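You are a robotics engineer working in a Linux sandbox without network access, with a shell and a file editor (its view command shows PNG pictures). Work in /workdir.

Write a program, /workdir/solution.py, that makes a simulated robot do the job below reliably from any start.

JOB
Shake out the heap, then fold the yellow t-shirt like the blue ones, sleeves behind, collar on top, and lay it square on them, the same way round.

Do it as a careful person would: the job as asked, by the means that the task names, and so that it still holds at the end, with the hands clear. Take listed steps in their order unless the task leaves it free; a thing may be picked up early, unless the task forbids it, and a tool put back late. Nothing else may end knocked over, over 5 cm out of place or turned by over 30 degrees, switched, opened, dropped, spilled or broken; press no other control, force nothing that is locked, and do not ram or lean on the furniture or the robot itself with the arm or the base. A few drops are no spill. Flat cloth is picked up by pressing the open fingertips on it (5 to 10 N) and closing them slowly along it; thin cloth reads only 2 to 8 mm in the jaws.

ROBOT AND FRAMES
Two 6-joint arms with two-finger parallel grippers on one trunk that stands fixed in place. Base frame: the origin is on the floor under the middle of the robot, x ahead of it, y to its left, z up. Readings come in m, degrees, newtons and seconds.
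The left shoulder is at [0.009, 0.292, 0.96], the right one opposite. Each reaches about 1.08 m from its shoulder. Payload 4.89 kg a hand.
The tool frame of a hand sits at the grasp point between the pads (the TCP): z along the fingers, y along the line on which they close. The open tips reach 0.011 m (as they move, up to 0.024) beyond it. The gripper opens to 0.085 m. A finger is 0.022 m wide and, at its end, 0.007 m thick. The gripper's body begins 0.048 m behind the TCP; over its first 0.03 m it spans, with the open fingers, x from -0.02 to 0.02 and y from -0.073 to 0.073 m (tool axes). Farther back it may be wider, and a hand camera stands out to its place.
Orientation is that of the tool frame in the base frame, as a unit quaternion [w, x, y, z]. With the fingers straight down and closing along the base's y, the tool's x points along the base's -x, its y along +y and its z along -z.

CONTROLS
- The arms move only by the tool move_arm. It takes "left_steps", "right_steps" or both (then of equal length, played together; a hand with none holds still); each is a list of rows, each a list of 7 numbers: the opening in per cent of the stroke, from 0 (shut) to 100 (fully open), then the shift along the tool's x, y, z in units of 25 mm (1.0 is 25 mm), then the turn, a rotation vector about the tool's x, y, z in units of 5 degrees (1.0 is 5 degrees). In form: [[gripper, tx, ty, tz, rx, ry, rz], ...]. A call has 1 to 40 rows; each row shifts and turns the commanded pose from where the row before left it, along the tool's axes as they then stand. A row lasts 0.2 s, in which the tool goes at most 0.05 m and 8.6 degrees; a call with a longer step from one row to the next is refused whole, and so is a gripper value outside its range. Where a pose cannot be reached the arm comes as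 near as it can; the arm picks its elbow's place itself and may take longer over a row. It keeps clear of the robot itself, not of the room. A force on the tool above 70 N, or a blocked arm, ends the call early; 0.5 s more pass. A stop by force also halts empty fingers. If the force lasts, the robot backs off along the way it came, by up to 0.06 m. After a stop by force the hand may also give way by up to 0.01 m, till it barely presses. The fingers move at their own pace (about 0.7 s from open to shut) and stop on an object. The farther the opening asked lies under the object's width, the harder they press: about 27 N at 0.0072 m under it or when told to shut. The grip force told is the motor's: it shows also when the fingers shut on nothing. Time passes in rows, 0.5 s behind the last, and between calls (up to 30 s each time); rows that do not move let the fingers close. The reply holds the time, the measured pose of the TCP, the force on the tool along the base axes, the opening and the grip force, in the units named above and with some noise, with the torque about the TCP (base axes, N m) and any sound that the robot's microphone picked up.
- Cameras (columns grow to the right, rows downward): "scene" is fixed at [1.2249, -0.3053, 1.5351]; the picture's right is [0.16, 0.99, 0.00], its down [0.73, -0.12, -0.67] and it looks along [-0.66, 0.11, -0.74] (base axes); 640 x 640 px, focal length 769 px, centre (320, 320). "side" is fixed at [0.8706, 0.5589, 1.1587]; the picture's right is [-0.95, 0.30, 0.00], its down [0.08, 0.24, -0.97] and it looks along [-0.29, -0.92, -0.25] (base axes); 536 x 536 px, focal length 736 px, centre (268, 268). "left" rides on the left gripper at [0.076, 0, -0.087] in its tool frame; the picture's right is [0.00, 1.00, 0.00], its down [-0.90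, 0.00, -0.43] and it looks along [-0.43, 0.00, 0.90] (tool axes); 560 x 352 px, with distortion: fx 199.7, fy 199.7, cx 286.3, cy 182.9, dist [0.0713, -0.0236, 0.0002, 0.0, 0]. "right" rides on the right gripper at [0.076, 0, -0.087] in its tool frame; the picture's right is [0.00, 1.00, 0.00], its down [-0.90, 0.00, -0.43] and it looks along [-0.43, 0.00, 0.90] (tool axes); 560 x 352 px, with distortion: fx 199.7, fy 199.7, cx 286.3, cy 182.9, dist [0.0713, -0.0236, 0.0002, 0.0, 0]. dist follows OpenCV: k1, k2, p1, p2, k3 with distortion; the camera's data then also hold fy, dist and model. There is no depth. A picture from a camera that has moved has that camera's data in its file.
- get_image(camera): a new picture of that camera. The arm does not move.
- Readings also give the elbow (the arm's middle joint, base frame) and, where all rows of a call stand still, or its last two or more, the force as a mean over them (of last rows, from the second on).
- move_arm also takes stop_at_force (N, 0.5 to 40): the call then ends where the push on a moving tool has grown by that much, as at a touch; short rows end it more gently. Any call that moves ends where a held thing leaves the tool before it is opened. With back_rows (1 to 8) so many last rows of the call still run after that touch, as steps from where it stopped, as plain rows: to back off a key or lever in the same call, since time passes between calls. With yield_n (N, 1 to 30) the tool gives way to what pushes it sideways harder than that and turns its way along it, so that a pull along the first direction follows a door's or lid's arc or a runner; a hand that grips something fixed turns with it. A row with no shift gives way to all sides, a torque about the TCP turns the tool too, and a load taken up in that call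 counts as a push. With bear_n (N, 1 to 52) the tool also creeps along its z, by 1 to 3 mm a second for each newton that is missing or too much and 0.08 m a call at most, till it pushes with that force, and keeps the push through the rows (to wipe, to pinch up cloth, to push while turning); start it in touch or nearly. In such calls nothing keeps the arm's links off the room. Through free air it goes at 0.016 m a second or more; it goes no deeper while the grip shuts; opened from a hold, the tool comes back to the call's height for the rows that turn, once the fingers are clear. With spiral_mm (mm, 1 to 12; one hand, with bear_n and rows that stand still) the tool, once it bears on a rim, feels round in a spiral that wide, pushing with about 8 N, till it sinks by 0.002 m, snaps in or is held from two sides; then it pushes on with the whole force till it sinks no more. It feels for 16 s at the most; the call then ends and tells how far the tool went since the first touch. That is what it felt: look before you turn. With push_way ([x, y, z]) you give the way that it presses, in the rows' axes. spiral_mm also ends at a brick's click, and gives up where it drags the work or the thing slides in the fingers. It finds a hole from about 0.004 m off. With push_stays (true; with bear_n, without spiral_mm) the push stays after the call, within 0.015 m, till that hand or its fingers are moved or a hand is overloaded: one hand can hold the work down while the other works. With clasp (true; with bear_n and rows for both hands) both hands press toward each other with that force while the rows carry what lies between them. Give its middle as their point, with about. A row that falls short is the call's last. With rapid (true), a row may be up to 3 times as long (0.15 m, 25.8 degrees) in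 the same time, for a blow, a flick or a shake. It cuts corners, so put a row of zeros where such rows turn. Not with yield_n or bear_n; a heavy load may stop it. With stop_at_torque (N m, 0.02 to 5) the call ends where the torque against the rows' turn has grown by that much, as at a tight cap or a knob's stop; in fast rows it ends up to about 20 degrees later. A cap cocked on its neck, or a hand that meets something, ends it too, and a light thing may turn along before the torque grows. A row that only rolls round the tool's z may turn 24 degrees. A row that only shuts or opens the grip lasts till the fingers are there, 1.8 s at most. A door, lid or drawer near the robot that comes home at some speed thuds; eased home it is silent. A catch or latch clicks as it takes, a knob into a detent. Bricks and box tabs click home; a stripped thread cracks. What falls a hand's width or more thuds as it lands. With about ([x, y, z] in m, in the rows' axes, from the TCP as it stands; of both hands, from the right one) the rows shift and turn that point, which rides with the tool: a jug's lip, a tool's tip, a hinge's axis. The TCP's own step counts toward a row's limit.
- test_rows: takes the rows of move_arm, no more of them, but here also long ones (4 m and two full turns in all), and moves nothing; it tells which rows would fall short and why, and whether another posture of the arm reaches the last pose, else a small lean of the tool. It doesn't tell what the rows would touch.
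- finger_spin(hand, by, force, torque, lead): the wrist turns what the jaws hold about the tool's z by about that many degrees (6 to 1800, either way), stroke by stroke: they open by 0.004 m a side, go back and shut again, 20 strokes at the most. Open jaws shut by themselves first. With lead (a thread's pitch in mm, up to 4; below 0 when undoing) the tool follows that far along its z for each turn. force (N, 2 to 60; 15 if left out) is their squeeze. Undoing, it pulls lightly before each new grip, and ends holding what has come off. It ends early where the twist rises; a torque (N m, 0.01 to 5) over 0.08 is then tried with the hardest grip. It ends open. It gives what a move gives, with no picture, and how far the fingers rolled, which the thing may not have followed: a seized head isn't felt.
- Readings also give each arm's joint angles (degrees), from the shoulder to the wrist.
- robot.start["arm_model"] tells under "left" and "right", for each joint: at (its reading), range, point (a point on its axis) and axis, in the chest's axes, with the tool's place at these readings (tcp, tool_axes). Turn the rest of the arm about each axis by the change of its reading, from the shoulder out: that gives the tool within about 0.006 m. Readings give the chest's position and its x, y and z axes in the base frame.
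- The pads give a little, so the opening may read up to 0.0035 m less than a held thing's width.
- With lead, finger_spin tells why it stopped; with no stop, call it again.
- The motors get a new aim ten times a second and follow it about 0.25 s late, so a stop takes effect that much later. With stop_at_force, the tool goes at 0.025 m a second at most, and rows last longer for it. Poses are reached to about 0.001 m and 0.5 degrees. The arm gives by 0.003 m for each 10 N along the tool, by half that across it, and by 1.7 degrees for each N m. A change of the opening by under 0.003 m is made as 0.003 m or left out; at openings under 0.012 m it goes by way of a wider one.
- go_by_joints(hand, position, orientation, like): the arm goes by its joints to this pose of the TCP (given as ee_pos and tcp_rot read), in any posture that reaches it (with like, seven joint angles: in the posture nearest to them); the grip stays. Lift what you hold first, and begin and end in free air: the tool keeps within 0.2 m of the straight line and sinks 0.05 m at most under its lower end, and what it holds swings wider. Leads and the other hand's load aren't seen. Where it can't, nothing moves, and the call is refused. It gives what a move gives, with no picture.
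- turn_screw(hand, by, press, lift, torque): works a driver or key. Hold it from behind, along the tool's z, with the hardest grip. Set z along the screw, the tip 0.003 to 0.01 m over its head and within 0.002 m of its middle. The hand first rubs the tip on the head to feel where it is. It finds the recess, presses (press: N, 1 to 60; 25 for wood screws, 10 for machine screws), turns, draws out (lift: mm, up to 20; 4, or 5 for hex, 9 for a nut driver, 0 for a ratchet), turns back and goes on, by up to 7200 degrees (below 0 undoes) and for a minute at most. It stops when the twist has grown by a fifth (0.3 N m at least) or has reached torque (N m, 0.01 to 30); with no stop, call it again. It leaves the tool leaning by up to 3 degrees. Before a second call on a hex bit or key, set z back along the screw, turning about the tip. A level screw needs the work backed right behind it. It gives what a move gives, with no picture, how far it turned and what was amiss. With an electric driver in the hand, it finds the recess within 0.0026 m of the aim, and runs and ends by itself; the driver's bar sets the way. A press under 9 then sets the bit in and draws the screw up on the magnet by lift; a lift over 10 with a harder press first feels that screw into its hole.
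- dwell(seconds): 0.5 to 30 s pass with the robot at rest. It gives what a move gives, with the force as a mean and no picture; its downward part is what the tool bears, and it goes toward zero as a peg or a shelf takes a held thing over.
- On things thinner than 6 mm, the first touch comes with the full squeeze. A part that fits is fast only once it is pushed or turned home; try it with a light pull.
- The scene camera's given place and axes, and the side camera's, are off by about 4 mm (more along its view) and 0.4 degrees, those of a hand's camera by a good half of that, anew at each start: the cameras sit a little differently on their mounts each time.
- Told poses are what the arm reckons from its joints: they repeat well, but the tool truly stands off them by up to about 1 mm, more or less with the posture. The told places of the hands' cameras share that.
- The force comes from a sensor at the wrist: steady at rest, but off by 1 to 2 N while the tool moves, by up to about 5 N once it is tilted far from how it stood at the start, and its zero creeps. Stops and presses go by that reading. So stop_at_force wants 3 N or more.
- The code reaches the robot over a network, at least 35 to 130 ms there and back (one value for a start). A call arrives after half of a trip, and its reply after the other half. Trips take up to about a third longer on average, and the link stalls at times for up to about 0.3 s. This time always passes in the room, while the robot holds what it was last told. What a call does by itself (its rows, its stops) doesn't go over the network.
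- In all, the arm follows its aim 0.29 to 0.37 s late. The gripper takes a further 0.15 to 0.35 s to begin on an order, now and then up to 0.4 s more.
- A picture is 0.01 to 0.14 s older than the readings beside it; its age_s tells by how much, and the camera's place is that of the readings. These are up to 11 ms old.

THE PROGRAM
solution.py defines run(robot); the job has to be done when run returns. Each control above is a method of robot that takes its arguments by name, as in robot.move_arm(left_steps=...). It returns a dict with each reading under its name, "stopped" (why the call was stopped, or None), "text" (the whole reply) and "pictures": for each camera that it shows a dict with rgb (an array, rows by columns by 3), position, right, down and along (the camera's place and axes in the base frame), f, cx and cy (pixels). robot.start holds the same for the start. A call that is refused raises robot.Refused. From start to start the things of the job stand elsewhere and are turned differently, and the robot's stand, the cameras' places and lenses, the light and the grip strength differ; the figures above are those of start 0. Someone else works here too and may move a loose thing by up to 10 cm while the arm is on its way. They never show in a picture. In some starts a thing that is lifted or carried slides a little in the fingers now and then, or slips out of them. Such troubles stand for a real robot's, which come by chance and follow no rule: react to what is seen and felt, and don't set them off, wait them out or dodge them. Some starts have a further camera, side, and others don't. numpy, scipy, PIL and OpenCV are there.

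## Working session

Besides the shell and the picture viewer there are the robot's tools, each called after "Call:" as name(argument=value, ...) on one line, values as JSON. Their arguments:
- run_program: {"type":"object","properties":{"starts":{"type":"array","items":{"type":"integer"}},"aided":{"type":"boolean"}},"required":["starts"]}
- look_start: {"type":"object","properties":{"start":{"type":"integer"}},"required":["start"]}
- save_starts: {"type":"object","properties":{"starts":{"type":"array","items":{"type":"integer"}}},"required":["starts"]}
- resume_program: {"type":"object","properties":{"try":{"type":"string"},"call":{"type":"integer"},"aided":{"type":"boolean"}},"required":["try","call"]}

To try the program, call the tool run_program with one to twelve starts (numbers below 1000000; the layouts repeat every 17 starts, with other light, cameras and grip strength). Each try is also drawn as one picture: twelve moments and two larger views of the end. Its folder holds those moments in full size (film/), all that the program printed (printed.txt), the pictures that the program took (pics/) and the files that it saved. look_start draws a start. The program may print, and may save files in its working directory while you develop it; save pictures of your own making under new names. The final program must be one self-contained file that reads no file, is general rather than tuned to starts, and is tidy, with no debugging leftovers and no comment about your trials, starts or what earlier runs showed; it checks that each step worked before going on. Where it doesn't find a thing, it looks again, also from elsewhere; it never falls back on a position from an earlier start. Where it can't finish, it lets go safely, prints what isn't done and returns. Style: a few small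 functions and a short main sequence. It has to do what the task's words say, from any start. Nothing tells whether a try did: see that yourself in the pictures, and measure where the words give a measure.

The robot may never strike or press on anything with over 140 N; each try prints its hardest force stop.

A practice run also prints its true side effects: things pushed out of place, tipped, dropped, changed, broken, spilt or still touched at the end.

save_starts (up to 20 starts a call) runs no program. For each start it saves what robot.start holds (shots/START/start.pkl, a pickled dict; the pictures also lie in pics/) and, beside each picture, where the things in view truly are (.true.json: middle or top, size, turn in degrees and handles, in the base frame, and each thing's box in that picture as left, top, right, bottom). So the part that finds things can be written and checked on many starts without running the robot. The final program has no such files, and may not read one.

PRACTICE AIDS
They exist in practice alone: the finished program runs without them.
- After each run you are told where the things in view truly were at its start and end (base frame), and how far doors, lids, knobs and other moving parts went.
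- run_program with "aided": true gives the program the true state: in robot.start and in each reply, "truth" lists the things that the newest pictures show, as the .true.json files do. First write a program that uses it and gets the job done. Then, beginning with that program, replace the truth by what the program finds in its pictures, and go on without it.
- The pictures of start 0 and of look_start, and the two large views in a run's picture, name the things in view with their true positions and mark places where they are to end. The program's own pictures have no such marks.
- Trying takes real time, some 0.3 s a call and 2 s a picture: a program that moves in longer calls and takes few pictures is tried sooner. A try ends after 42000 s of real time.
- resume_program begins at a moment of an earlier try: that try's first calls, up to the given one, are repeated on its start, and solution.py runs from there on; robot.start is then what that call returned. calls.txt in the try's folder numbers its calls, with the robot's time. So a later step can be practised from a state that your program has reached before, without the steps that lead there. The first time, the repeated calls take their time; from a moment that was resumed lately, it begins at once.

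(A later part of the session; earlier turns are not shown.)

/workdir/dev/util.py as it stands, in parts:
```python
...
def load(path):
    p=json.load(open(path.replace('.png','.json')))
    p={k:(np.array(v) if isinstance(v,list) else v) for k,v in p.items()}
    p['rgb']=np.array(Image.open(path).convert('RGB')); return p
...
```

Call:
run_program(starts=[397324,924495,200858,789043,32680,416456,405341,293516,182762,733139,14125,210867], aided=false)

```text
start 397324: the program ran to its end; ended at 201 s after 122 calls; force stops 0; side effects: none; picture: runs/028_start397324/film.png
truly, at the start (base frame, m): small yellow t-shirt middle [0.868, -0.246, 0.772], its own corners (two of the hem, then the upper outer ends) [[0.79, -0.262, 0.741], [0.86, -0.244, 0.741], [0.93, -0.337, 0.741], [0.803, -0.178, 0.741]], the middle of its top edge [0.954, -0.257, 0.745], 21% lying open; folded blue t-shirt middle [0.585, -0.151, 0.771], turned -91.0 degrees; folded blue t-shirt middle [0.584, -0.16, 0.75], turned -93.0 degrees
truly, at the end (base frame, m): small yellow t-shirt middle [0.579, -0.15, 0.796], its own corners (two of the hem, then the upper outer ends) [[0.674, -0.123, 0.789], [0.668, -0.196, 0.789], [0.593, -0.151, 0.799], [0.592, -0.172, 0.787]], the middle of its top edge [0.69, -0.147, 0.786], 27% lying open; folded blue t-shirt middle [0.585, -0.151, 0.771], turned -91.0 degrees; folded blue t-shirt middle [0.584, -0.16, 0.75], turned -93.0 degrees
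Done: the shirt lies folded on the pile, its edges within 0.6 cm and its size within 0.8 cm of the pile's.

start 924495: the program ran to its end; ended at 207 s after 135 calls; force stops 0; side effects: none; picture: runs/028_start924495/film.png
truly, at the start (base frame, m): small yellow t-shirt middle [0.815, 0.093, 0.772], its own corners (two of the hem, then the upper outer ends) [[0.737, 0.081, 0.741], [0.808, 0.096, 0.741], [0.874, 0.0, 0.741], [0.753, 0.165, 0.741]], the middle of its top edge [0.901, 0.079, 0.745], 21% lying open; folded blue t-shirt middle [0.577, 0.184, 0.771], turned -88.0 degrees; folded blue t-shirt middle [0.576, 0.176, 0.75], turned -91.0 degrees
truly, at the end (base frame, m): small yellow t-shirt middle [0.572, 0.188, 0.796], its own corners (two of the hem, then the upper outer ends) [[0.643, 0.203, 0.806], [0.67, 0.156, 0.787], [0.601, 0.128, 0.791], [0.558, 0.239, 0.796]], the middle of its top edge [0.686, 0.191, 0.784], 25% lying open; folded blue t-shirt middle [0.577, 0.184, 0.771], turned -88.0 degrees; folded blue t-shirt middle [0.576, 0.176, 0.75], turned -91.0 degrees
Done: the shirt lies folded on the pile, its edges within 1.1 cm and its size within 0.8 cm of the pile's.

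start 200858: the program ran to its end; ended at 196 s after 122 calls; force stops 0; side effects: none; picture: runs/028_start200858/film.png
truly, at the start (base frame, m): small yellow t-shirt middle [0.758, -0.036, 0.772], its own corners (two of the hem, then the upper outer ends) [[0.679, -0.041, 0.741], [0.751, -0.032, 0.741], [0.808, -0.134, 0.741], [0.702, 0.041, 0.741]], the middle of its top edge [0.842, -0.057, 0.745], 20% lying open; folded blue t-shirt middle [0.497, 0.073, 0.771], turned -74.0 degrees; folded blue t-shirt middle [0.499, 0.07, 0.75], turned -77.0 degrees
truly, at the end (base frame, m): small yellow t-shirt middle [0.492, 0.077, 0.795], its own corners (two of the hem, then the upper outer ends) [[0.572, 0.125, 0.798], [0.58, 0.071, 0.798], [0.509, 0.087, 0.81], [0.505, 0.074, 0.793]], the middle of its top edge [0.593, 0.12, 0.783], 27% lying open; folded blue t-shirt middle [0.497, 0.073, 0.771], turned -74.0 degrees; folded blue t-shirt middle [0.499, 0.07, 0.75], turned -77.0 degrees
Done: the shirt lies folded on the pile, its edges within 1.2 cm and its size within 0.6 cm of the pile's.

start 789043: the program ran to its end; ended at 215 s after 137 calls; force stops 0; side effects: none; picture: runs/028_start789043/film.png
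truly, at the start (base frame, m): small yellow t-shirt middle [0.799, 0.076, 0.772], its own corners (two of the hem, then the upper outer ends) [[0.725, 0.048, 0.741], [0.792, 0.077, 0.741], [0.875, -0.004, 0.741], [0.724, 0.133, 0.741]], the middle of its top edge [0.886, 0.079, 0.745], 21% lying open; folded blue t-shirt middle [0.503, 0.166, 0.771], turned -59.0 degrees; folded blue t-shirt middle [0.505, 0.155, 0.75], turned -61.0 degrees
truly, at the end (base frame, m): small yellow t-shirt middle [0.5, 0.16, 0.795], its own corners (two of the hem, then the upper outer ends) [[0.567, 0.207, 0.8], [0.598, 0.168, 0.798], [0.521, 0.174, 0.79], [0.412, 0.225, 0.783]], the middle of its top edge [0.598, 0.214, 0.783], 28% lying open; folded blue t-shirt middle [0.503, 0.166, 0.771], turned -59.0 degrees; folded blue t-shirt middle [0.505, 0.155, 0.75], turned -61.0 degrees
Done: the shirt lies folded on the pile, its edges within 0.8 cm and its size within 1.6 cm of the pile's.

start 32680: the program ran to its end; ended at 210 s after 138 calls; force stops 0; side effects: none; picture: runs/028_start32680/film.png
truly, at the start (base frame, m): small yellow t-shirt middle [0.821, 0.125, 0.772], its own corners (two of the hem, then the upper outer ends) [[0.743, 0.116, 0.741], [0.815, 0.129, 0.741], [0.877, 0.03, 0.741], [0.762, 0.199, 0.741]], the middle of its top edge [0.906, 0.108, 0.745], 20% lying open; folded blue t-shirt middle [0.511, 0.086, 0.771], turned -82.0 degrees; folded blue t-shirt middle [0.513, 0.082, 0.75], turned -85.0 degrees
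truly, at the end (base frame, m): small yellow t-shirt middle [0.503, 0.079, 0.796], its own corners (two of the hem, then the upper outer ends) [[0.57, 0.121, 0.79], [0.59, 0.05, 0.791], [0.533, 0.107, 0.802], [0.532, 0.06, 0.789]], the middle of its top edge [0.615, 0.081, 0.783], 27% lying open; folded blue t-shirt middle [0.511, 0.086, 0.771], turned -82.0 degrees; folded blue t-shirt middle [0.513, 0.082, 0.75], turned -85.0 degrees
Done: the shirt lies folded on the pile, its edges within 0.8 cm and its size within 0.9 cm of the pile's.

start 416456: the program ran to its end; ended at 202 s after 132 calls; force stops 0; side effects: none; picture: runs/028_start416456/film.png
truly, at the start (base frame, m): small yellow t-shirt middle [0.693, -0.268, 0.772], its own corners (two of the hem, then the upper outer ends) [[0.613, -0.267, 0.741], [0.686, -0.264, 0.741], [0.735, -0.37, 0.741], [0.644, -0.187, 0.741]], the middle of its top edge [0.775, -0.297, 0.745], 20% lying open; folded blue t-shirt middle [0.383, -0.181, 0.771], turned -112.0 degrees; folded blue t-shirt middle [0.377, -0.184, 0.75], turned -114.0 degrees
truly, at the end (base frame, m): small yellow t-shirt middle [0.38, -0.179, 0.795], its own corners (two of the hem, then the upper outer ends) [[0.464, -0.202, 0.799], [0.464, -0.254, 0.794], [0.389, -0.151, 0.805], [0.379, -0.176, 0.794]], the middle of its top edge [0.479, -0.219, 0.791], 26% lying open; folded blue t-shirt middle [0.383, -0.181, 0.771], turned -112.0 degrees; folded blue t-shirt middle [0.377, -0.184, 0.75], turned -114.0 degrees; green napkin middle [0.685, 0.714, 0.761], its own corners [[0.648, 0.726, 0.741], [0.584, 0.653, 0.741], [0.755, 0.564, 0.741], [0.759, 0.808, 0.741]], 33% lying open
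Done: the shirt lies folded on the pile, its edges within 0.7 cm and its size within 0.3 cm of the pile's.

start 405341: the program ran to its end; ended at 194 s after 122 calls; force stops 0; side effects: none; picture: runs/028_start405341/film.png
truly, at the start (base frame, m): small yellow t-shirt middle [0.816, -0.246, 0.772], its own corners (two of the hem, then the upper outer ends) [[0.738, -0.238, 0.741], [0.81, -0.242, 0.741], [0.849, -0.352, 0.741], [0.775, -0.162, 0.741]], the middle of its top edge [0.896, -0.282, 0.745], 21% lying open; folded blue t-shirt middle [0.478, -0.235, 0.771], turned -99.0 degrees; folded blue t-shirt middle [0.475, -0.248, 0.75], turned -101.0 degrees
truly, at the end (base frame, m): small yellow t-shirt middle [0.467, -0.241, 0.795], its own corners (two of the hem, then the upper outer ends) [[0.546, -0.242, 0.79], [0.526, -0.27, 0.799], [0.511, -0.206, 0.796], [0.486, -0.275, 0.796]], the middle of its top edge [0.588, -0.261, 0.782], 27% lying open; folded blue t-shirt middle [0.478, -0.235, 0.771], turned -99.0 degrees; folded blue t-shirt middle [0.475, -0.248, 0.75], turned -101.0 degrees
Done: the shirt lies folded on the pile, its edges within 0.8 cm and its size within 1.1 cm of the pile's.

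start 293516: the program ran to its end; ended at 204 s after 132 calls; force stops 0; side effects: none; picture: runs/028_start293516/film.png
truly, at the start (base frame, m): small yellow t-shirt middle [0.779, 0.046, 0.772], its own corners (two of the hem, then the upper outer ends) [[0.702, 0.025, 0.741], [0.772, 0.048, 0.741], [0.847, -0.041, 0.741], [0.71, 0.11, 0.741]], the middle of its top edge [0.866, 0.04, 0.745], 21% lying open; folded blue t-shirt middle [0.499, -0.011, 0.771], turned -85.0 degrees; folded blue t-shirt middle [0.501, -0.016, 0.75], turned -87.0 degrees
truly, at the end (base frame, m): small yellow t-shirt middle [0.493, -0.004, 0.796], its own corners (two of the hem, then the upper outer ends) [[0.595, 0.009, 0.791], [0.602, -0.029, 0.79], [0.489, 0.003, 0.802], [0.484, 0.029, 0.795]], the middle of its top edge [0.601, 0.011, 0.793], 26% lying open; folded blue t-shirt middle [0.499, -0.011, 0.771], turned -85.0 degrees; folded blue t-shirt middle [0.501, -0.016, 0.75], turned -87.0 degrees
Done: the shirt lies folded on the pile, its edges within 0.8 cm and its size within 0.6 cm of the pile's.

start 182762: the program ran to its end; ended at 214 s after 136 calls; force stops 0; side effects: none; picture: runs/028_start182762/film.png
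truly, at the start (base frame, m): small yellow t-shirt middle [0.717, 0.096, 0.772], its own corners (two of the hem, then the upper outer ends) [[0.643, 0.066, 0.741], [0.709, 0.097, 0.741], [0.795, 0.018, 0.741], [0.64, 0.151, 0.741]], the middle of its top edge [0.804, 0.101, 0.745], 20% lying open; folded blue t-shirt middle [0.518, 0.242, 0.771], turned -70.0 degrees; folded blue t-shirt middle [0.521, 0.236, 0.75], turned -73.0 degrees
truly, at the end (base frame, m): small yellow t-shirt middle [0.51, 0.22, 0.791], its own corners (two of the hem, then the upper outer ends) [[0.56, 0.267, 0.792], [0.59, 0.144, 0.761], [0.585, 0.226, 0.795], [0.418, 0.292, 0.784]], the middle of its top edge [0.631, 0.284, 0.779], 34% lying open; folded blue t-shirt middle [0.518, 0.242, 0.771], turned -70.0 degrees
Not done neatly: the shirt lies folded on the pile, its edges within 2.2 cm and its size within 3.2 cm of the pile's.

start 733139: the program ran to its end; ended at 200 s after 122 calls; force stops 0; side effects: none; picture: runs/028_start733139/film.png
truly, at the start (base frame, m): small yellow t-shirt middle [0.742, 0.003, 0.772], its own corners (two of the hem, then the upper outer ends) [[0.667, 0.029, 0.741], [0.737, 0.009, 0.741], [0.752, -0.107, 0.741], [0.72, 0.095, 0.741]], the middle of its top edge [0.812, -0.049, 0.745], 21% lying open; folded blue t-shirt middle [0.469, 0.05, 0.771], turned -111.0 degrees; folded blue t-shirt middle [0.464, 0.046, 0.75], turned -114.0 degrees
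truly, at the end (base frame, m): small yellow t-shirt middle [0.466, 0.054, 0.796], its own corners (two of the hem, then the upper outer ends) [[0.552, 0.024, 0.798], [0.544, -0.008, 0.794], [0.467, 0.084, 0.812], [0.468, 0.103, 0.797]], the middle of its top edge [0.569, 0.01, 0.784], 25% lying open; folded blue t-shirt middle [0.469, 0.05, 0.771], turned -111.0 degrees; folded blue t-shirt middle [0.464, 0.046, 0.75], turned -114.0 degrees
Done: the shirt lies folded on the pile, its edges within 0.9 cm and its size within 0.9 cm of the pile's.

start 14125: the program ran to its end; ended at 202 s after 128 calls; force stops 0; side effects: none; picture: runs/028_start14125/film.png
truly, at the start (base frame, m): small yellow t-shirt middle [0.859, -0.206, 0.772], its own corners (two of the hem, then the upper outer ends) [[0.784, -0.181, 0.741], [0.854, -0.201, 0.741], [0.869, -0.316, 0.741], [0.837, -0.115, 0.741]], the middle of its top edge [0.929, -0.258, 0.745], 20% lying open; folded blue t-shirt middle [0.5, -0.195, 0.771], turned -88.0 degrees; folded blue t-shirt middle [0.5, -0.202, 0.75], turned -90.0 degrees
truly, at the end (base frame, m): small yellow t-shirt middle [0.5, -0.188, 0.796], its own corners (two of the hem, then the upper outer ends) [[0.58, -0.173, 0.807], [0.586, -0.214, 0.799], [0.501, -0.183, 0.808], [0.504, -0.196, 0.786]], the middle of its top edge [0.605, -0.17, 0.783], 26% lying open; folded blue t-shirt middle [0.5, -0.195, 0.771], turned -88.0 degrees; folded blue t-shirt middle [0.5, -0.202, 0.75], turned -90.0 degrees
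Done: the shirt lies folded on the pile, its edges within 1.1 cm and its size within 0.2 cm of the pile's.

start 210867: the program ran to its end; ended at 369 s after 204 calls; force stops 1, the hardest at 70 N; side effects: none; picture: runs/028_start210867/film.png
truly, at the start (base frame, m): small yellow t-shirt middle [0.824, 0.18, 0.772], its own corners (two of the hem, then the upper outer ends) [[0.748, 0.157, 0.741], [0.816, 0.182, 0.741], [0.894, 0.095, 0.741], [0.753, 0.242, 0.741]], the middle of its top edge [0.911, 0.176, 0.745], 21% lying open; folded blue t-shirt middle [0.56, 0.264, 0.771], turned -68.0 degrees; folded blue t-shirt middle [0.562, 0.257, 0.75], turned -71.0 degrees
truly, at the end (base frame, m): small yellow t-shirt middle [0.503, 0.534, 0.752], its own corners (two of the hem, then the upper outer ends) [[0.624, 0.75, 0.742], [0.354, 0.679, 0.767], [0.361, 0.4, 0.766], [0.644, 0.459, 0.751]], the middle of its top edge [0.544, 0.423, 0.742], 66% lying open
A step failed: stopped in row 6 (left hand): the held thing left the tool; the commanded pose is now the measured one.
A step failed: the cloth lies out of reach.
Not done: the yellow shirt does not lie folded on the blue ones.
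```

```bash
cd /workdir/dev; cat ends.py; cat sheet.py; head -5 ../runs/028_start210867/calls.txt | cut -c1-300; ls ../runs/028_start210867 ../runs/028_start210867/pics | head -80
```

```text
import sys,glob,os,re,subprocess
# ends.py out run...  : strip, packet, final top view, final scene for each run
out=sys.argv[1]; items=[]
for run in sys.argv[2:]:
    fs=sorted(glob.glob(f'/workdir/runs/{run}/pics/*.png')); import json
    P=[(int(os.path.basename(f)[:3]),os.path.basename(f)[4:-4],json.load(open(f[:-3]+'json'))['position'][2]) for f in fs]
    high=[p[0] for p in P if p[1]=='left' and p[2]>1.25 and p[0]>0]
    mid=[p[0] for p in P if p[1]=='left' and 1.17<p[2]<1.21 and p[0]>high[-1]]
    last=[p[0] for p in P if p[1]=='right'][-1]
    items.append(f"{run}:{high[-1]}@0.745@0.26,{mid[-1] if mid else high[-1]}@0.755,{last}@0.797,-1")
subprocess.run(['python','/workdir/dev/sheet.py',out,'4',os.environ.get('SZ','380')]+items)
import sys,glob,os,numpy as np,cv2
from util import *
# usage: sheet.py out cols size item...   item = run:idx[@z[@R]] (top view for hand cams with @z, else raw picture)
out,cols,size=sys.argv[1],int(sys.argv[2]),int(sys.argv[3]); ims=[]
for a in sys.argv[4:]:
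    run,_,sels=a.partition(':')
    fs=sorted(glob.glob(f'/workdir/runs/{run}/pics/*.png'))
    for sel in sels.split(','):
        sel,*zr=sel.split('@'); k=int(sel)
        f=fs[k] if k<0 else [f for f in fs if int(os.path.basename(f)[:3])==k][0]
        p=load(f)
        if zr:
            z=float(zr[0]); R=float(zr[1]) if len(zr)>1 else 0.16
            big=top(p,z,0.1,1.1,-0.5,1.1,0.004).astype(float); m=((np.minimum(big[...,0],big[...,1])-big[...,2])/(big.max(-1)+12)>0.25)&(big[...,0]>big[...,1])
            n,lab,st,cen=cv2.connectedComponentsWithStats(m.astype(np.uint8)); c=p['position'][:2]
            if n>1:
                i=1+np.argmax(st[1:,4]); x,y,w,h=st[i,:4]; c=np.array([1.1-(y+h/2)*0.004,1.1-(x+w/2)*0.004])
            box=(c[0]-R,c[0]+R,c[1]-R,c[1]+R); res=2*R/size
            im=grid(top(p,z,*box,res),*box,res)[:size,:size]
        else:
            im=p['rgb']; h,w=im.shape[:2]; 
            if w>h: im=im[:,(w-h)//2:(w+h)//2]
            im=cv2.resize(im,(size,size),interpolation=cv2.INTER_AREA if h>size else cv2.INTER_CUBIC)
        im=np.ascontiguousarray(im); cv2.putText(im,f'{run} {os.path.basename(f)[:-4]}',(30,im.shape[0]-6),0,0.45,(0,0,255),1); ims.append(im)
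montage(ims,cols,out)
1 1.9 s move_arm
2 2.0 s get_image
3 2.1 s get_image
4 6.3 s move_arm
5 6.4 s get_image
../runs/028_start210867:
calls.txt
film
film.png
pics
printed.txt
solution.py

../runs/028_start210867/pics:
000_left.json
000_left.png
000_right.json
000_right.png
000_scene.json
000_scene.png
000_side.json
000_side.png
002_left.json
002_left.png
003_right.json
003_right.png
006_right.json
006_right.png
008_left.json
008_left.png
011_left.json
011_left.png
013_left.json
013_left.png
014_right.json
014_right.png
017_left.json
017_left.png
018_right.json
018_right.png
033_left.json
033_left.png
035_left.json
035_left.png
036_right.json
036_right.png
051_left.json
051_left.png
053_left.json
053_left.png
055_left.json
055_left.png
058_left.json
058_left.png
065_left.json
065_left.png
068_left.json
068_left.png
070_left.json
070_left.png
078_left.json
078_left.png
080_left.json
080_left.png
082_left.json
082_left.png
084_left.json
084_left.png
087_left.json
087_left.png
089_left.json
089_left.png
091_left.json
091_left.png
093_left.json
093_left.png
096_left.json
096_left.png
103_left.json
103_left.png
106_left.json
106_left.png
113_left.json
113_left.png
115_left.json
```

View /workdir/runs/028_start210867/film.png

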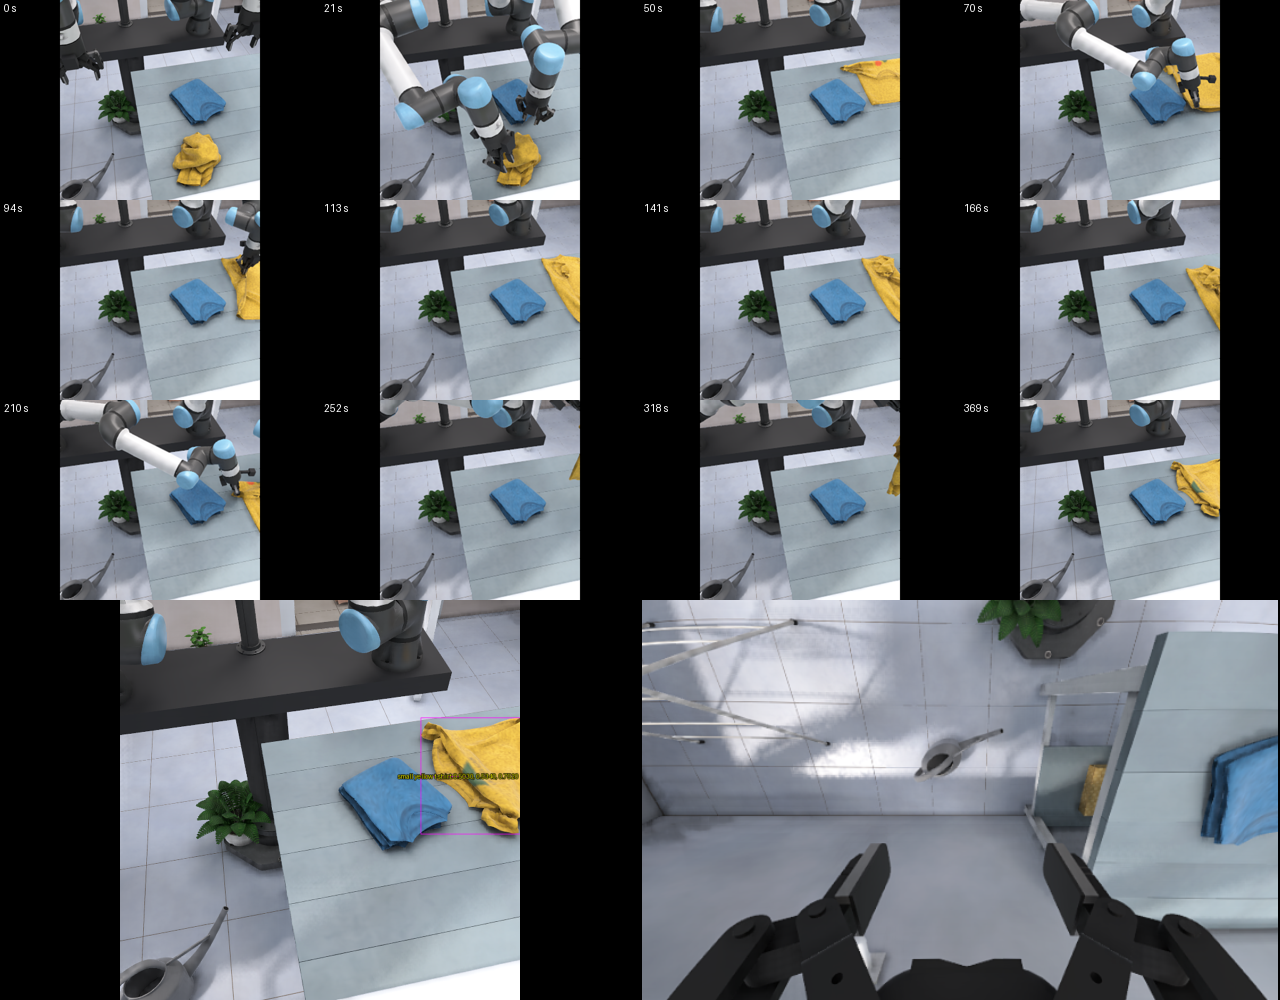

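```bash
cd /workdir/dev; cat > seq.py <<'E'
import sys,glob,os,json,subprocess
# seq.py out run lo hi cols : all high views between these call numbers
out,run,lo,hi,cols=sys.argv[1],sys.argv[2],int(sys.argv[3]),int(sys.argv[4]),sys.argv[5]
fs=sorted(glob.glob(f'/workdir/runs/{run}/pics/*.png'))
P=[(int(os.path.basename(f)[:3]),os.path.basename(f)[4:-4],json.load(open(f[:-3]+'json'))['position']) for f in fs]
keep=[p[0] for p in P if lo<=p[0]<=hi and p[1] in('left','right') and p[2][2]>1.15]
print([(p[0],p[1][0],[round(v,2) for v in p[2]]) for p in P if lo<=p[0]<=hi])
subprocess.run(['python','/workdir/dev/sheet.py',out,cols,os.environ.get('SZ','300'),f"{run}:"+",".join(f"{k}@0.745@0.27" for k in keep)])
E
python seq.py /tmp/q.png 028_start210867 30 204 6
```

```text
[(33, 'l', [0.43, 0.56, 1.3]), (35, 'l', [0.6, 0.8, 0.93]), (36, 'r', [0.6, 0.46, 0.96]), (51, 'l', [0.45, 0.55, 1.3]), (53, 'l', [0.46, 0.55, 1.3]), (55, 'l', [0.43, 0.55, 1.3]), (58, 'l', [0.35, 0.36, 0.93]), (65, 'l', [0.46, 0.55, 1.3]), (68, 'l', [0.44, 0.59, 1.3]), (70, 'l', [0.59, 0.41, 0.93]), (78, 'l', [0.46, 0.55, 1.3]), (80, 'l', [0.43, 0.6, 1.3]), (82, 'l', [0.46, 0.55, 1.3]), (84, 'l', [0.43, 0.6, 1.3]), (87, 'l', [0.46, 0.55, 1.3]), (89, 'l', [0.43, 0.6, 1.3]), (91, 'l', [0.46, 0.55, 1.3]), (93, 'l', [0.43, 0.6, 1.3]), (96, 'l', [0.35, 0.75, 0.93]), (103, 'l', [0.46, 0.55, 1.3]), (106, 'l', [0.58, 0.71, 0.93]), (113, 'l', [0.46, 0.55, 1.3]), (115, 'l', [0.43, 0.56, 1.3]), (117, 'l', [0.46, 0.55, 1.3]), (119, 'l', [0.44, 0.56, 1.3]), (121, 'l', [0.46, 0.55, 1.3]), (124, 'l', [0.43, 0.56, 1.3]), (126, 'l', [0.46, 0.55, 1.3]), (128, 'l', [0.44, 0.56, 1.3]), (135, 'l', [0.46, 0.55, 1.3]), (138, 'l', [0.38, 0.7, 0.93]), (139, 'r', [0.4, 0.39, 0.91]), (148, 'l', [0.51, 0.56, 1.3]), (151, 'l', [0.58, 0.56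, 1.3]), (153, 'l', [0.47, 0.69, 0.99]), (154, 'r', [0.56, 0.47, 1.02]), (167, 'l', [0.44, 0.56, 1.3]), (169, 'l', [0.46, 0.58, 1.3]), (172, 'l', [0.32, 0.7, 0.99]), (173, 'r', [0.43, 0.49, 1.02]), (185, 'l', [0.44, 0.56, 1.3]), (187, 'l', [0.43, 0.55, 1.3]), (190, 'l', [0.55, 0.49, 1.01]), (191, 'r', [0.33, 0.49, 1.0]), (204, 'l', [0.44, 0.56, 1.3])]
```

View /tmp/q.png

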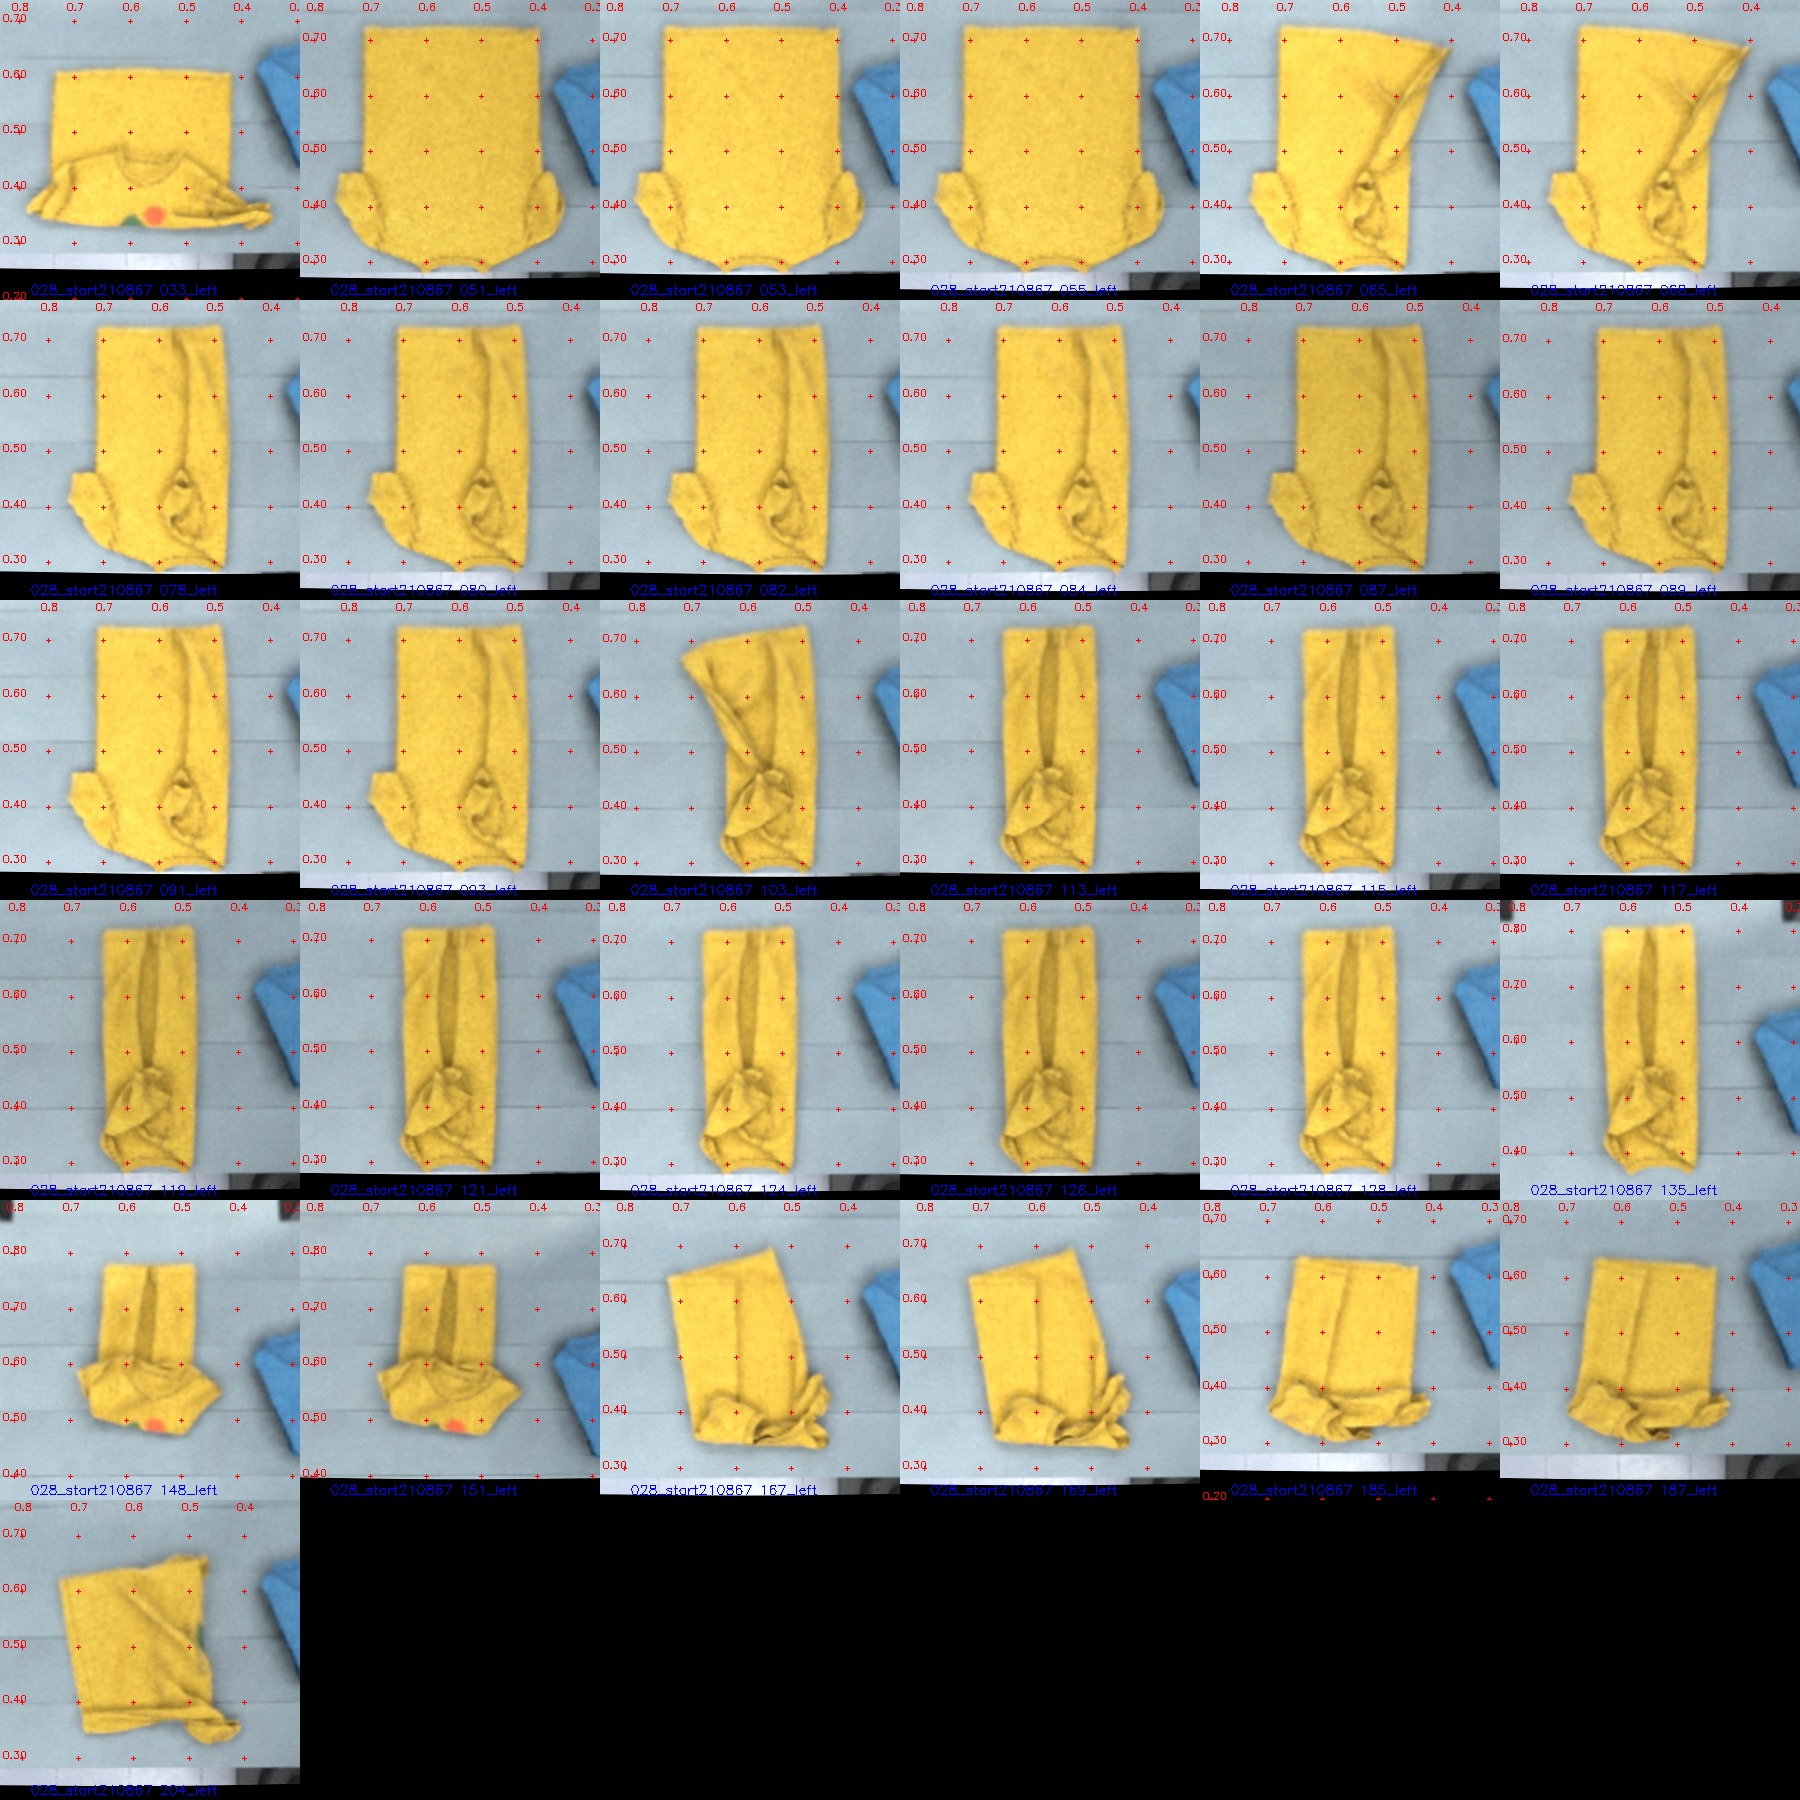

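```bash
cd /workdir/dev; sed -n '128,204p' ../runs/028_start210867/calls.txt | tr '\n' ';'; ls ../runs/028_start210867/film; python - <<'E'
from PIL import Image
import glob
fs=['135_left','138_left','139_right','148_left']
o=Image.new('RGB',(1680,1056))
for i,f in enumerate(fs): o.paste(Image.open(f'/workdir/runs/028_start210867/pics/{f}.png').resize((840,528)),(840*(i%2),528*(i//2)))
o.save('/tmp/q.png')
E
python seq.py /tmp/q2.png 028_start182762 50 204 6
```

```text
128 207.3 s move_arm;129 209.9 s move_arm;130 212.9 s move_arm;131 214.8 s move_arm;132 216.2 s move_arm;133 219.0 s move_arm;134 221.2 s move_arm;135 223.3 s move_arm;136 225.5 s move_arm;137 230.1 s move_arm;138 230.2 s get_image;139 231.3 s move_arm;140 231.4 s get_image;141 237.3 s move_arm;142 237.5 s get_image;143 237.7 s get_image;144 239.5 s move_arm;145 242.1 s move_arm;146 245.2 s move_arm;147 247.2 s move_arm;148 249.2 s move_arm;149 251.8 s move_arm;150 253.9 s move_arm;151 256.2 s move_arm;152 259.0 s move_arm;153 263.7 s move_arm;154 263.8 s get_image;155 264.8 s move_arm;156 265.0 s get_image;157 270.0 s move_arm;158 270.1 s get_image;159 270.3 s get_image;160 272.1 s move_arm;161 274.1 s move_arm;162 277.3 s move_arm;163 279.8 s move_arm;164 281.9 s move_arm;165 283.5 s move_arm;166 286.0 s move_arm;167 289.1 s move_arm;168 292.1 s move_arm;169 295.6 s move_arm;170 300.4 s move_arm;171 300.5 s get_image;172 301.5 s move_arm;173 301.6 s get_image;174 307.3 s move_arm;175 307.4 s get_image;176 307.7 s get_image;177 310.4 s move_arm;178 312.9 s move_arm;179 315.2 s move_arm;180 318.3 s move_arm;181 319.9 s move_arm;182 322.4 s move_arm;183 324.7 s move_arm;184 327.7 s move_arm;185 331.3 s move_arm;186 336.0 s move_arm;187 336.1 s get_image;188 337.2 s move_arm;189 337.3 s get_image;190 342.1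 s move_arm;191 342.2 s get_image;192 342.5 s get_image;193 344.4 s move_arm;194 347.0 s move_arm;195 349.1 s move_arm;196 351.2 s move_arm;197 353.1 s move_arm;198 355.6 s move_arm;199 358.1 s move_arm;200 360.3 s move_arm;201 363.0 s move_arm;202 367.5 s move_arm;203 367.6 s get_image;204 369.1 s move_arm;00_0s.png
01_21s.png
02_50s.png
03_70s.png
04_94s.png
05_113s.png
06_141s.png
07_166s.png
08_210s.png
09_252s.png
10_318s.png
11_369s.png
[(51, 'l', [0.45, 0.55, 1.3]), (53, 'l', [0.47, 0.55, 1.3]), (55, 'l', [0.35, 0.36, 0.92]), (63, 'l', [0.47, 0.54, 1.3]), (66, 'l', [0.44, 0.58, 1.3]), (68, 'l', [0.59, 0.41, 0.93]), (76, 'l', [0.47, 0.55, 1.3]), (78, 'l', [0.44, 0.59, 1.3]), (80, 'l', [0.47, 0.55, 1.3]), (82, 'l', [0.47, 0.55, 1.3]), (84, 'l', [0.47, 0.55, 1.3]), (87, 'l', [0.35, 0.76, 0.93]), (95, 'l', [0.47, 0.54, 1.3]), (98, 'l', [0.6, 0.69, 0.93]), (105, 'l', [0.47, 0.55, 1.3]), (107, 'l', [0.44, 0.55, 1.3]), (109, 'l', [0.47, 0.55, 1.3]), (111, 'l', [0.47, 0.55, 1.3]), (113, 'l', [0.44, 0.55, 1.3]), (116, 'l', [0.47, 0.55, 1.3]), (123, 'l', [0.47, 0.55, 1.3]), (125, 'l', [0.39, 0.7, 0.93]), (126, 'r', [0.4, 0.38, 0.91]), (134, 'l', [0.42, 0.7, 0.92]), (135, 'r', [0.43, 0.39, 0.89]), (137, 'l', [0.5, 0.69, 0.94]), (138, 'r', [0.48, 0.37, 0.92]), (140, 'l', [0.56, 0.68, 0.94]), (141, 'r', [0.54, 0.36, 0.9]), (146, 'r', [0.5, 0.24, 1.16]), (148, 'l', [0.46, 0.55, 1.19]), (150, 'l', [0.43, 0.68, 0.93]), (151, 'r', [0.45, 0.37, 0.91]), (157, 'l', [0.62, 0.42, 1.12]), (158, 'r', [0.7, 0.15, 1.11]), (164, 'r', [0.48, 0.24, 1.16])]
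```

View /tmp/q.png

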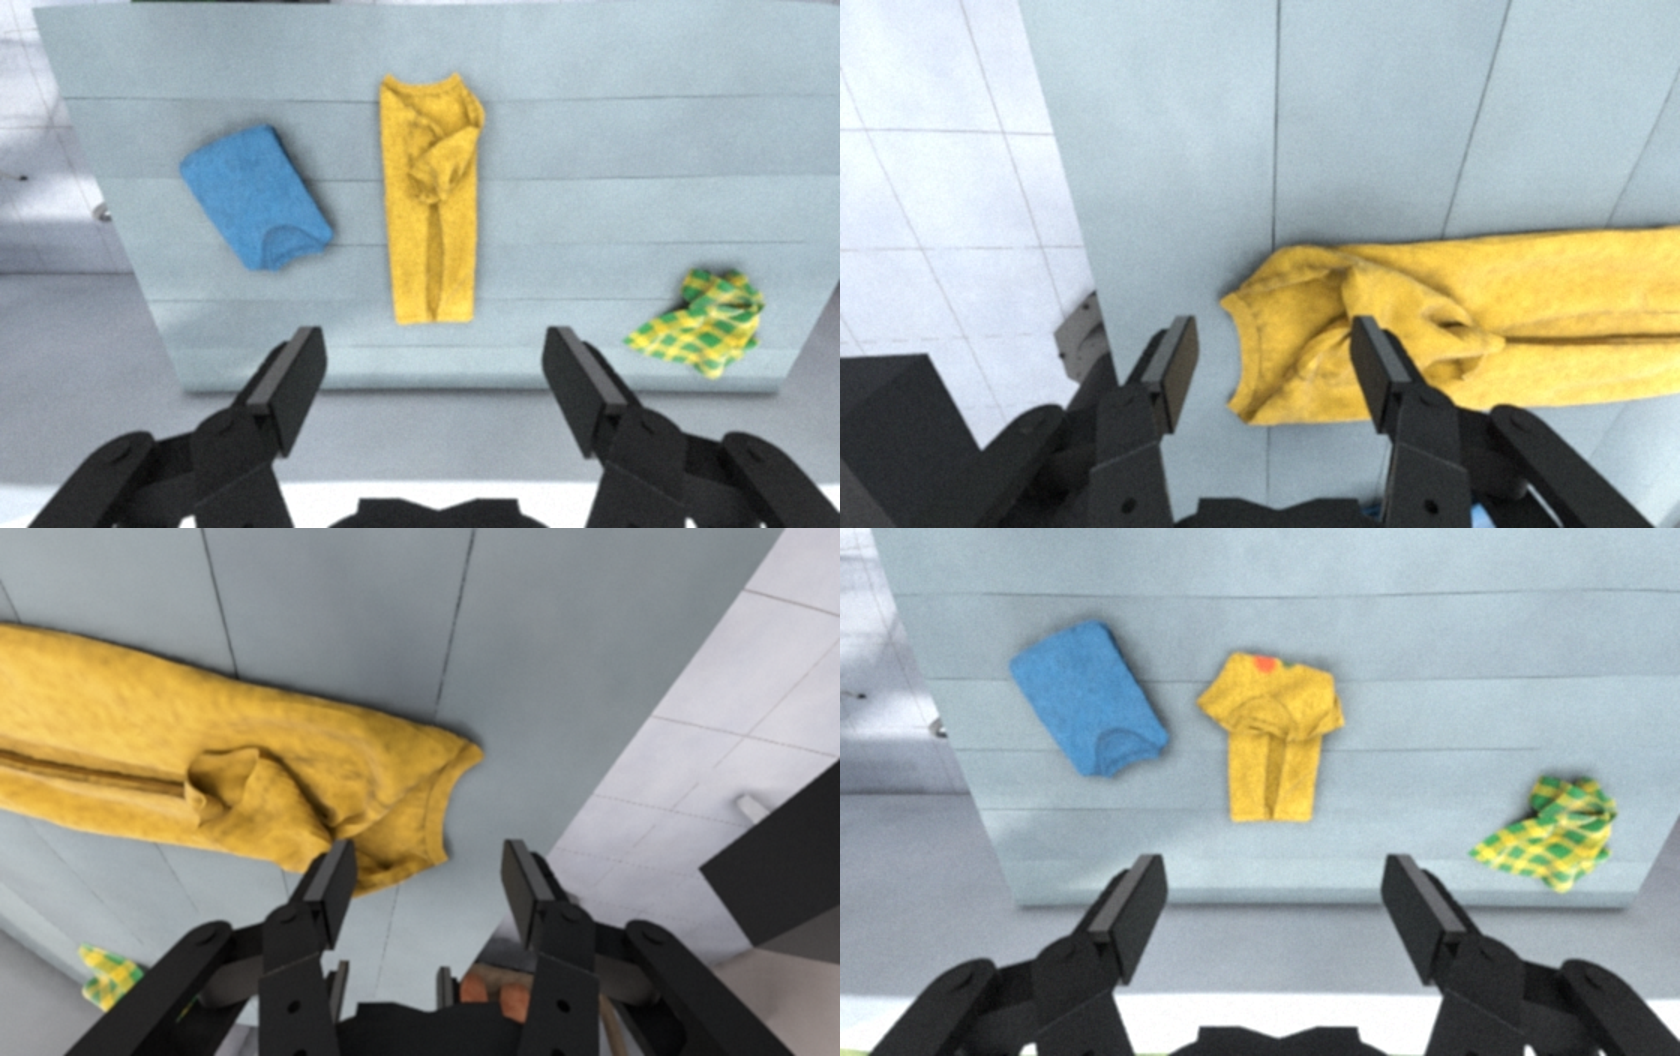

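```bash
cd /workdir/dev; sed -n '112,130p' ../runs/028_start210867/calls.txt | tr '\n' ';'; SZ=300 python ends.py /tmp/e28a.png 028_start182762 028_start789043 028_start924495 028_start397324 028_start200858 028_start32680;  SZ=300 python ends.py /tmp/e28b.png 028_start416456 028_start405341 028_start293516 028_start733139 028_start14125
```

```text
112 176.4 s move_arm;113 176.6 s get_image;114 176.8 s get_image;115 179.3 s move_arm;116 181.7 s move_arm;117 184.9 s move_arm;118 188.0 s move_arm;119 190.3 s move_arm;120 193.2 s move_arm;121 197.9 s move_arm;122 198.0 s get_image;123 199.3 s move_arm;124 199.4 s get_image;125 205.1 s move_arm;126 205.2 s get_image;127 205.5 s get_image;128 207.3 s move_arm;129 209.9 s move_arm;130 212.9 s move_arm;
```

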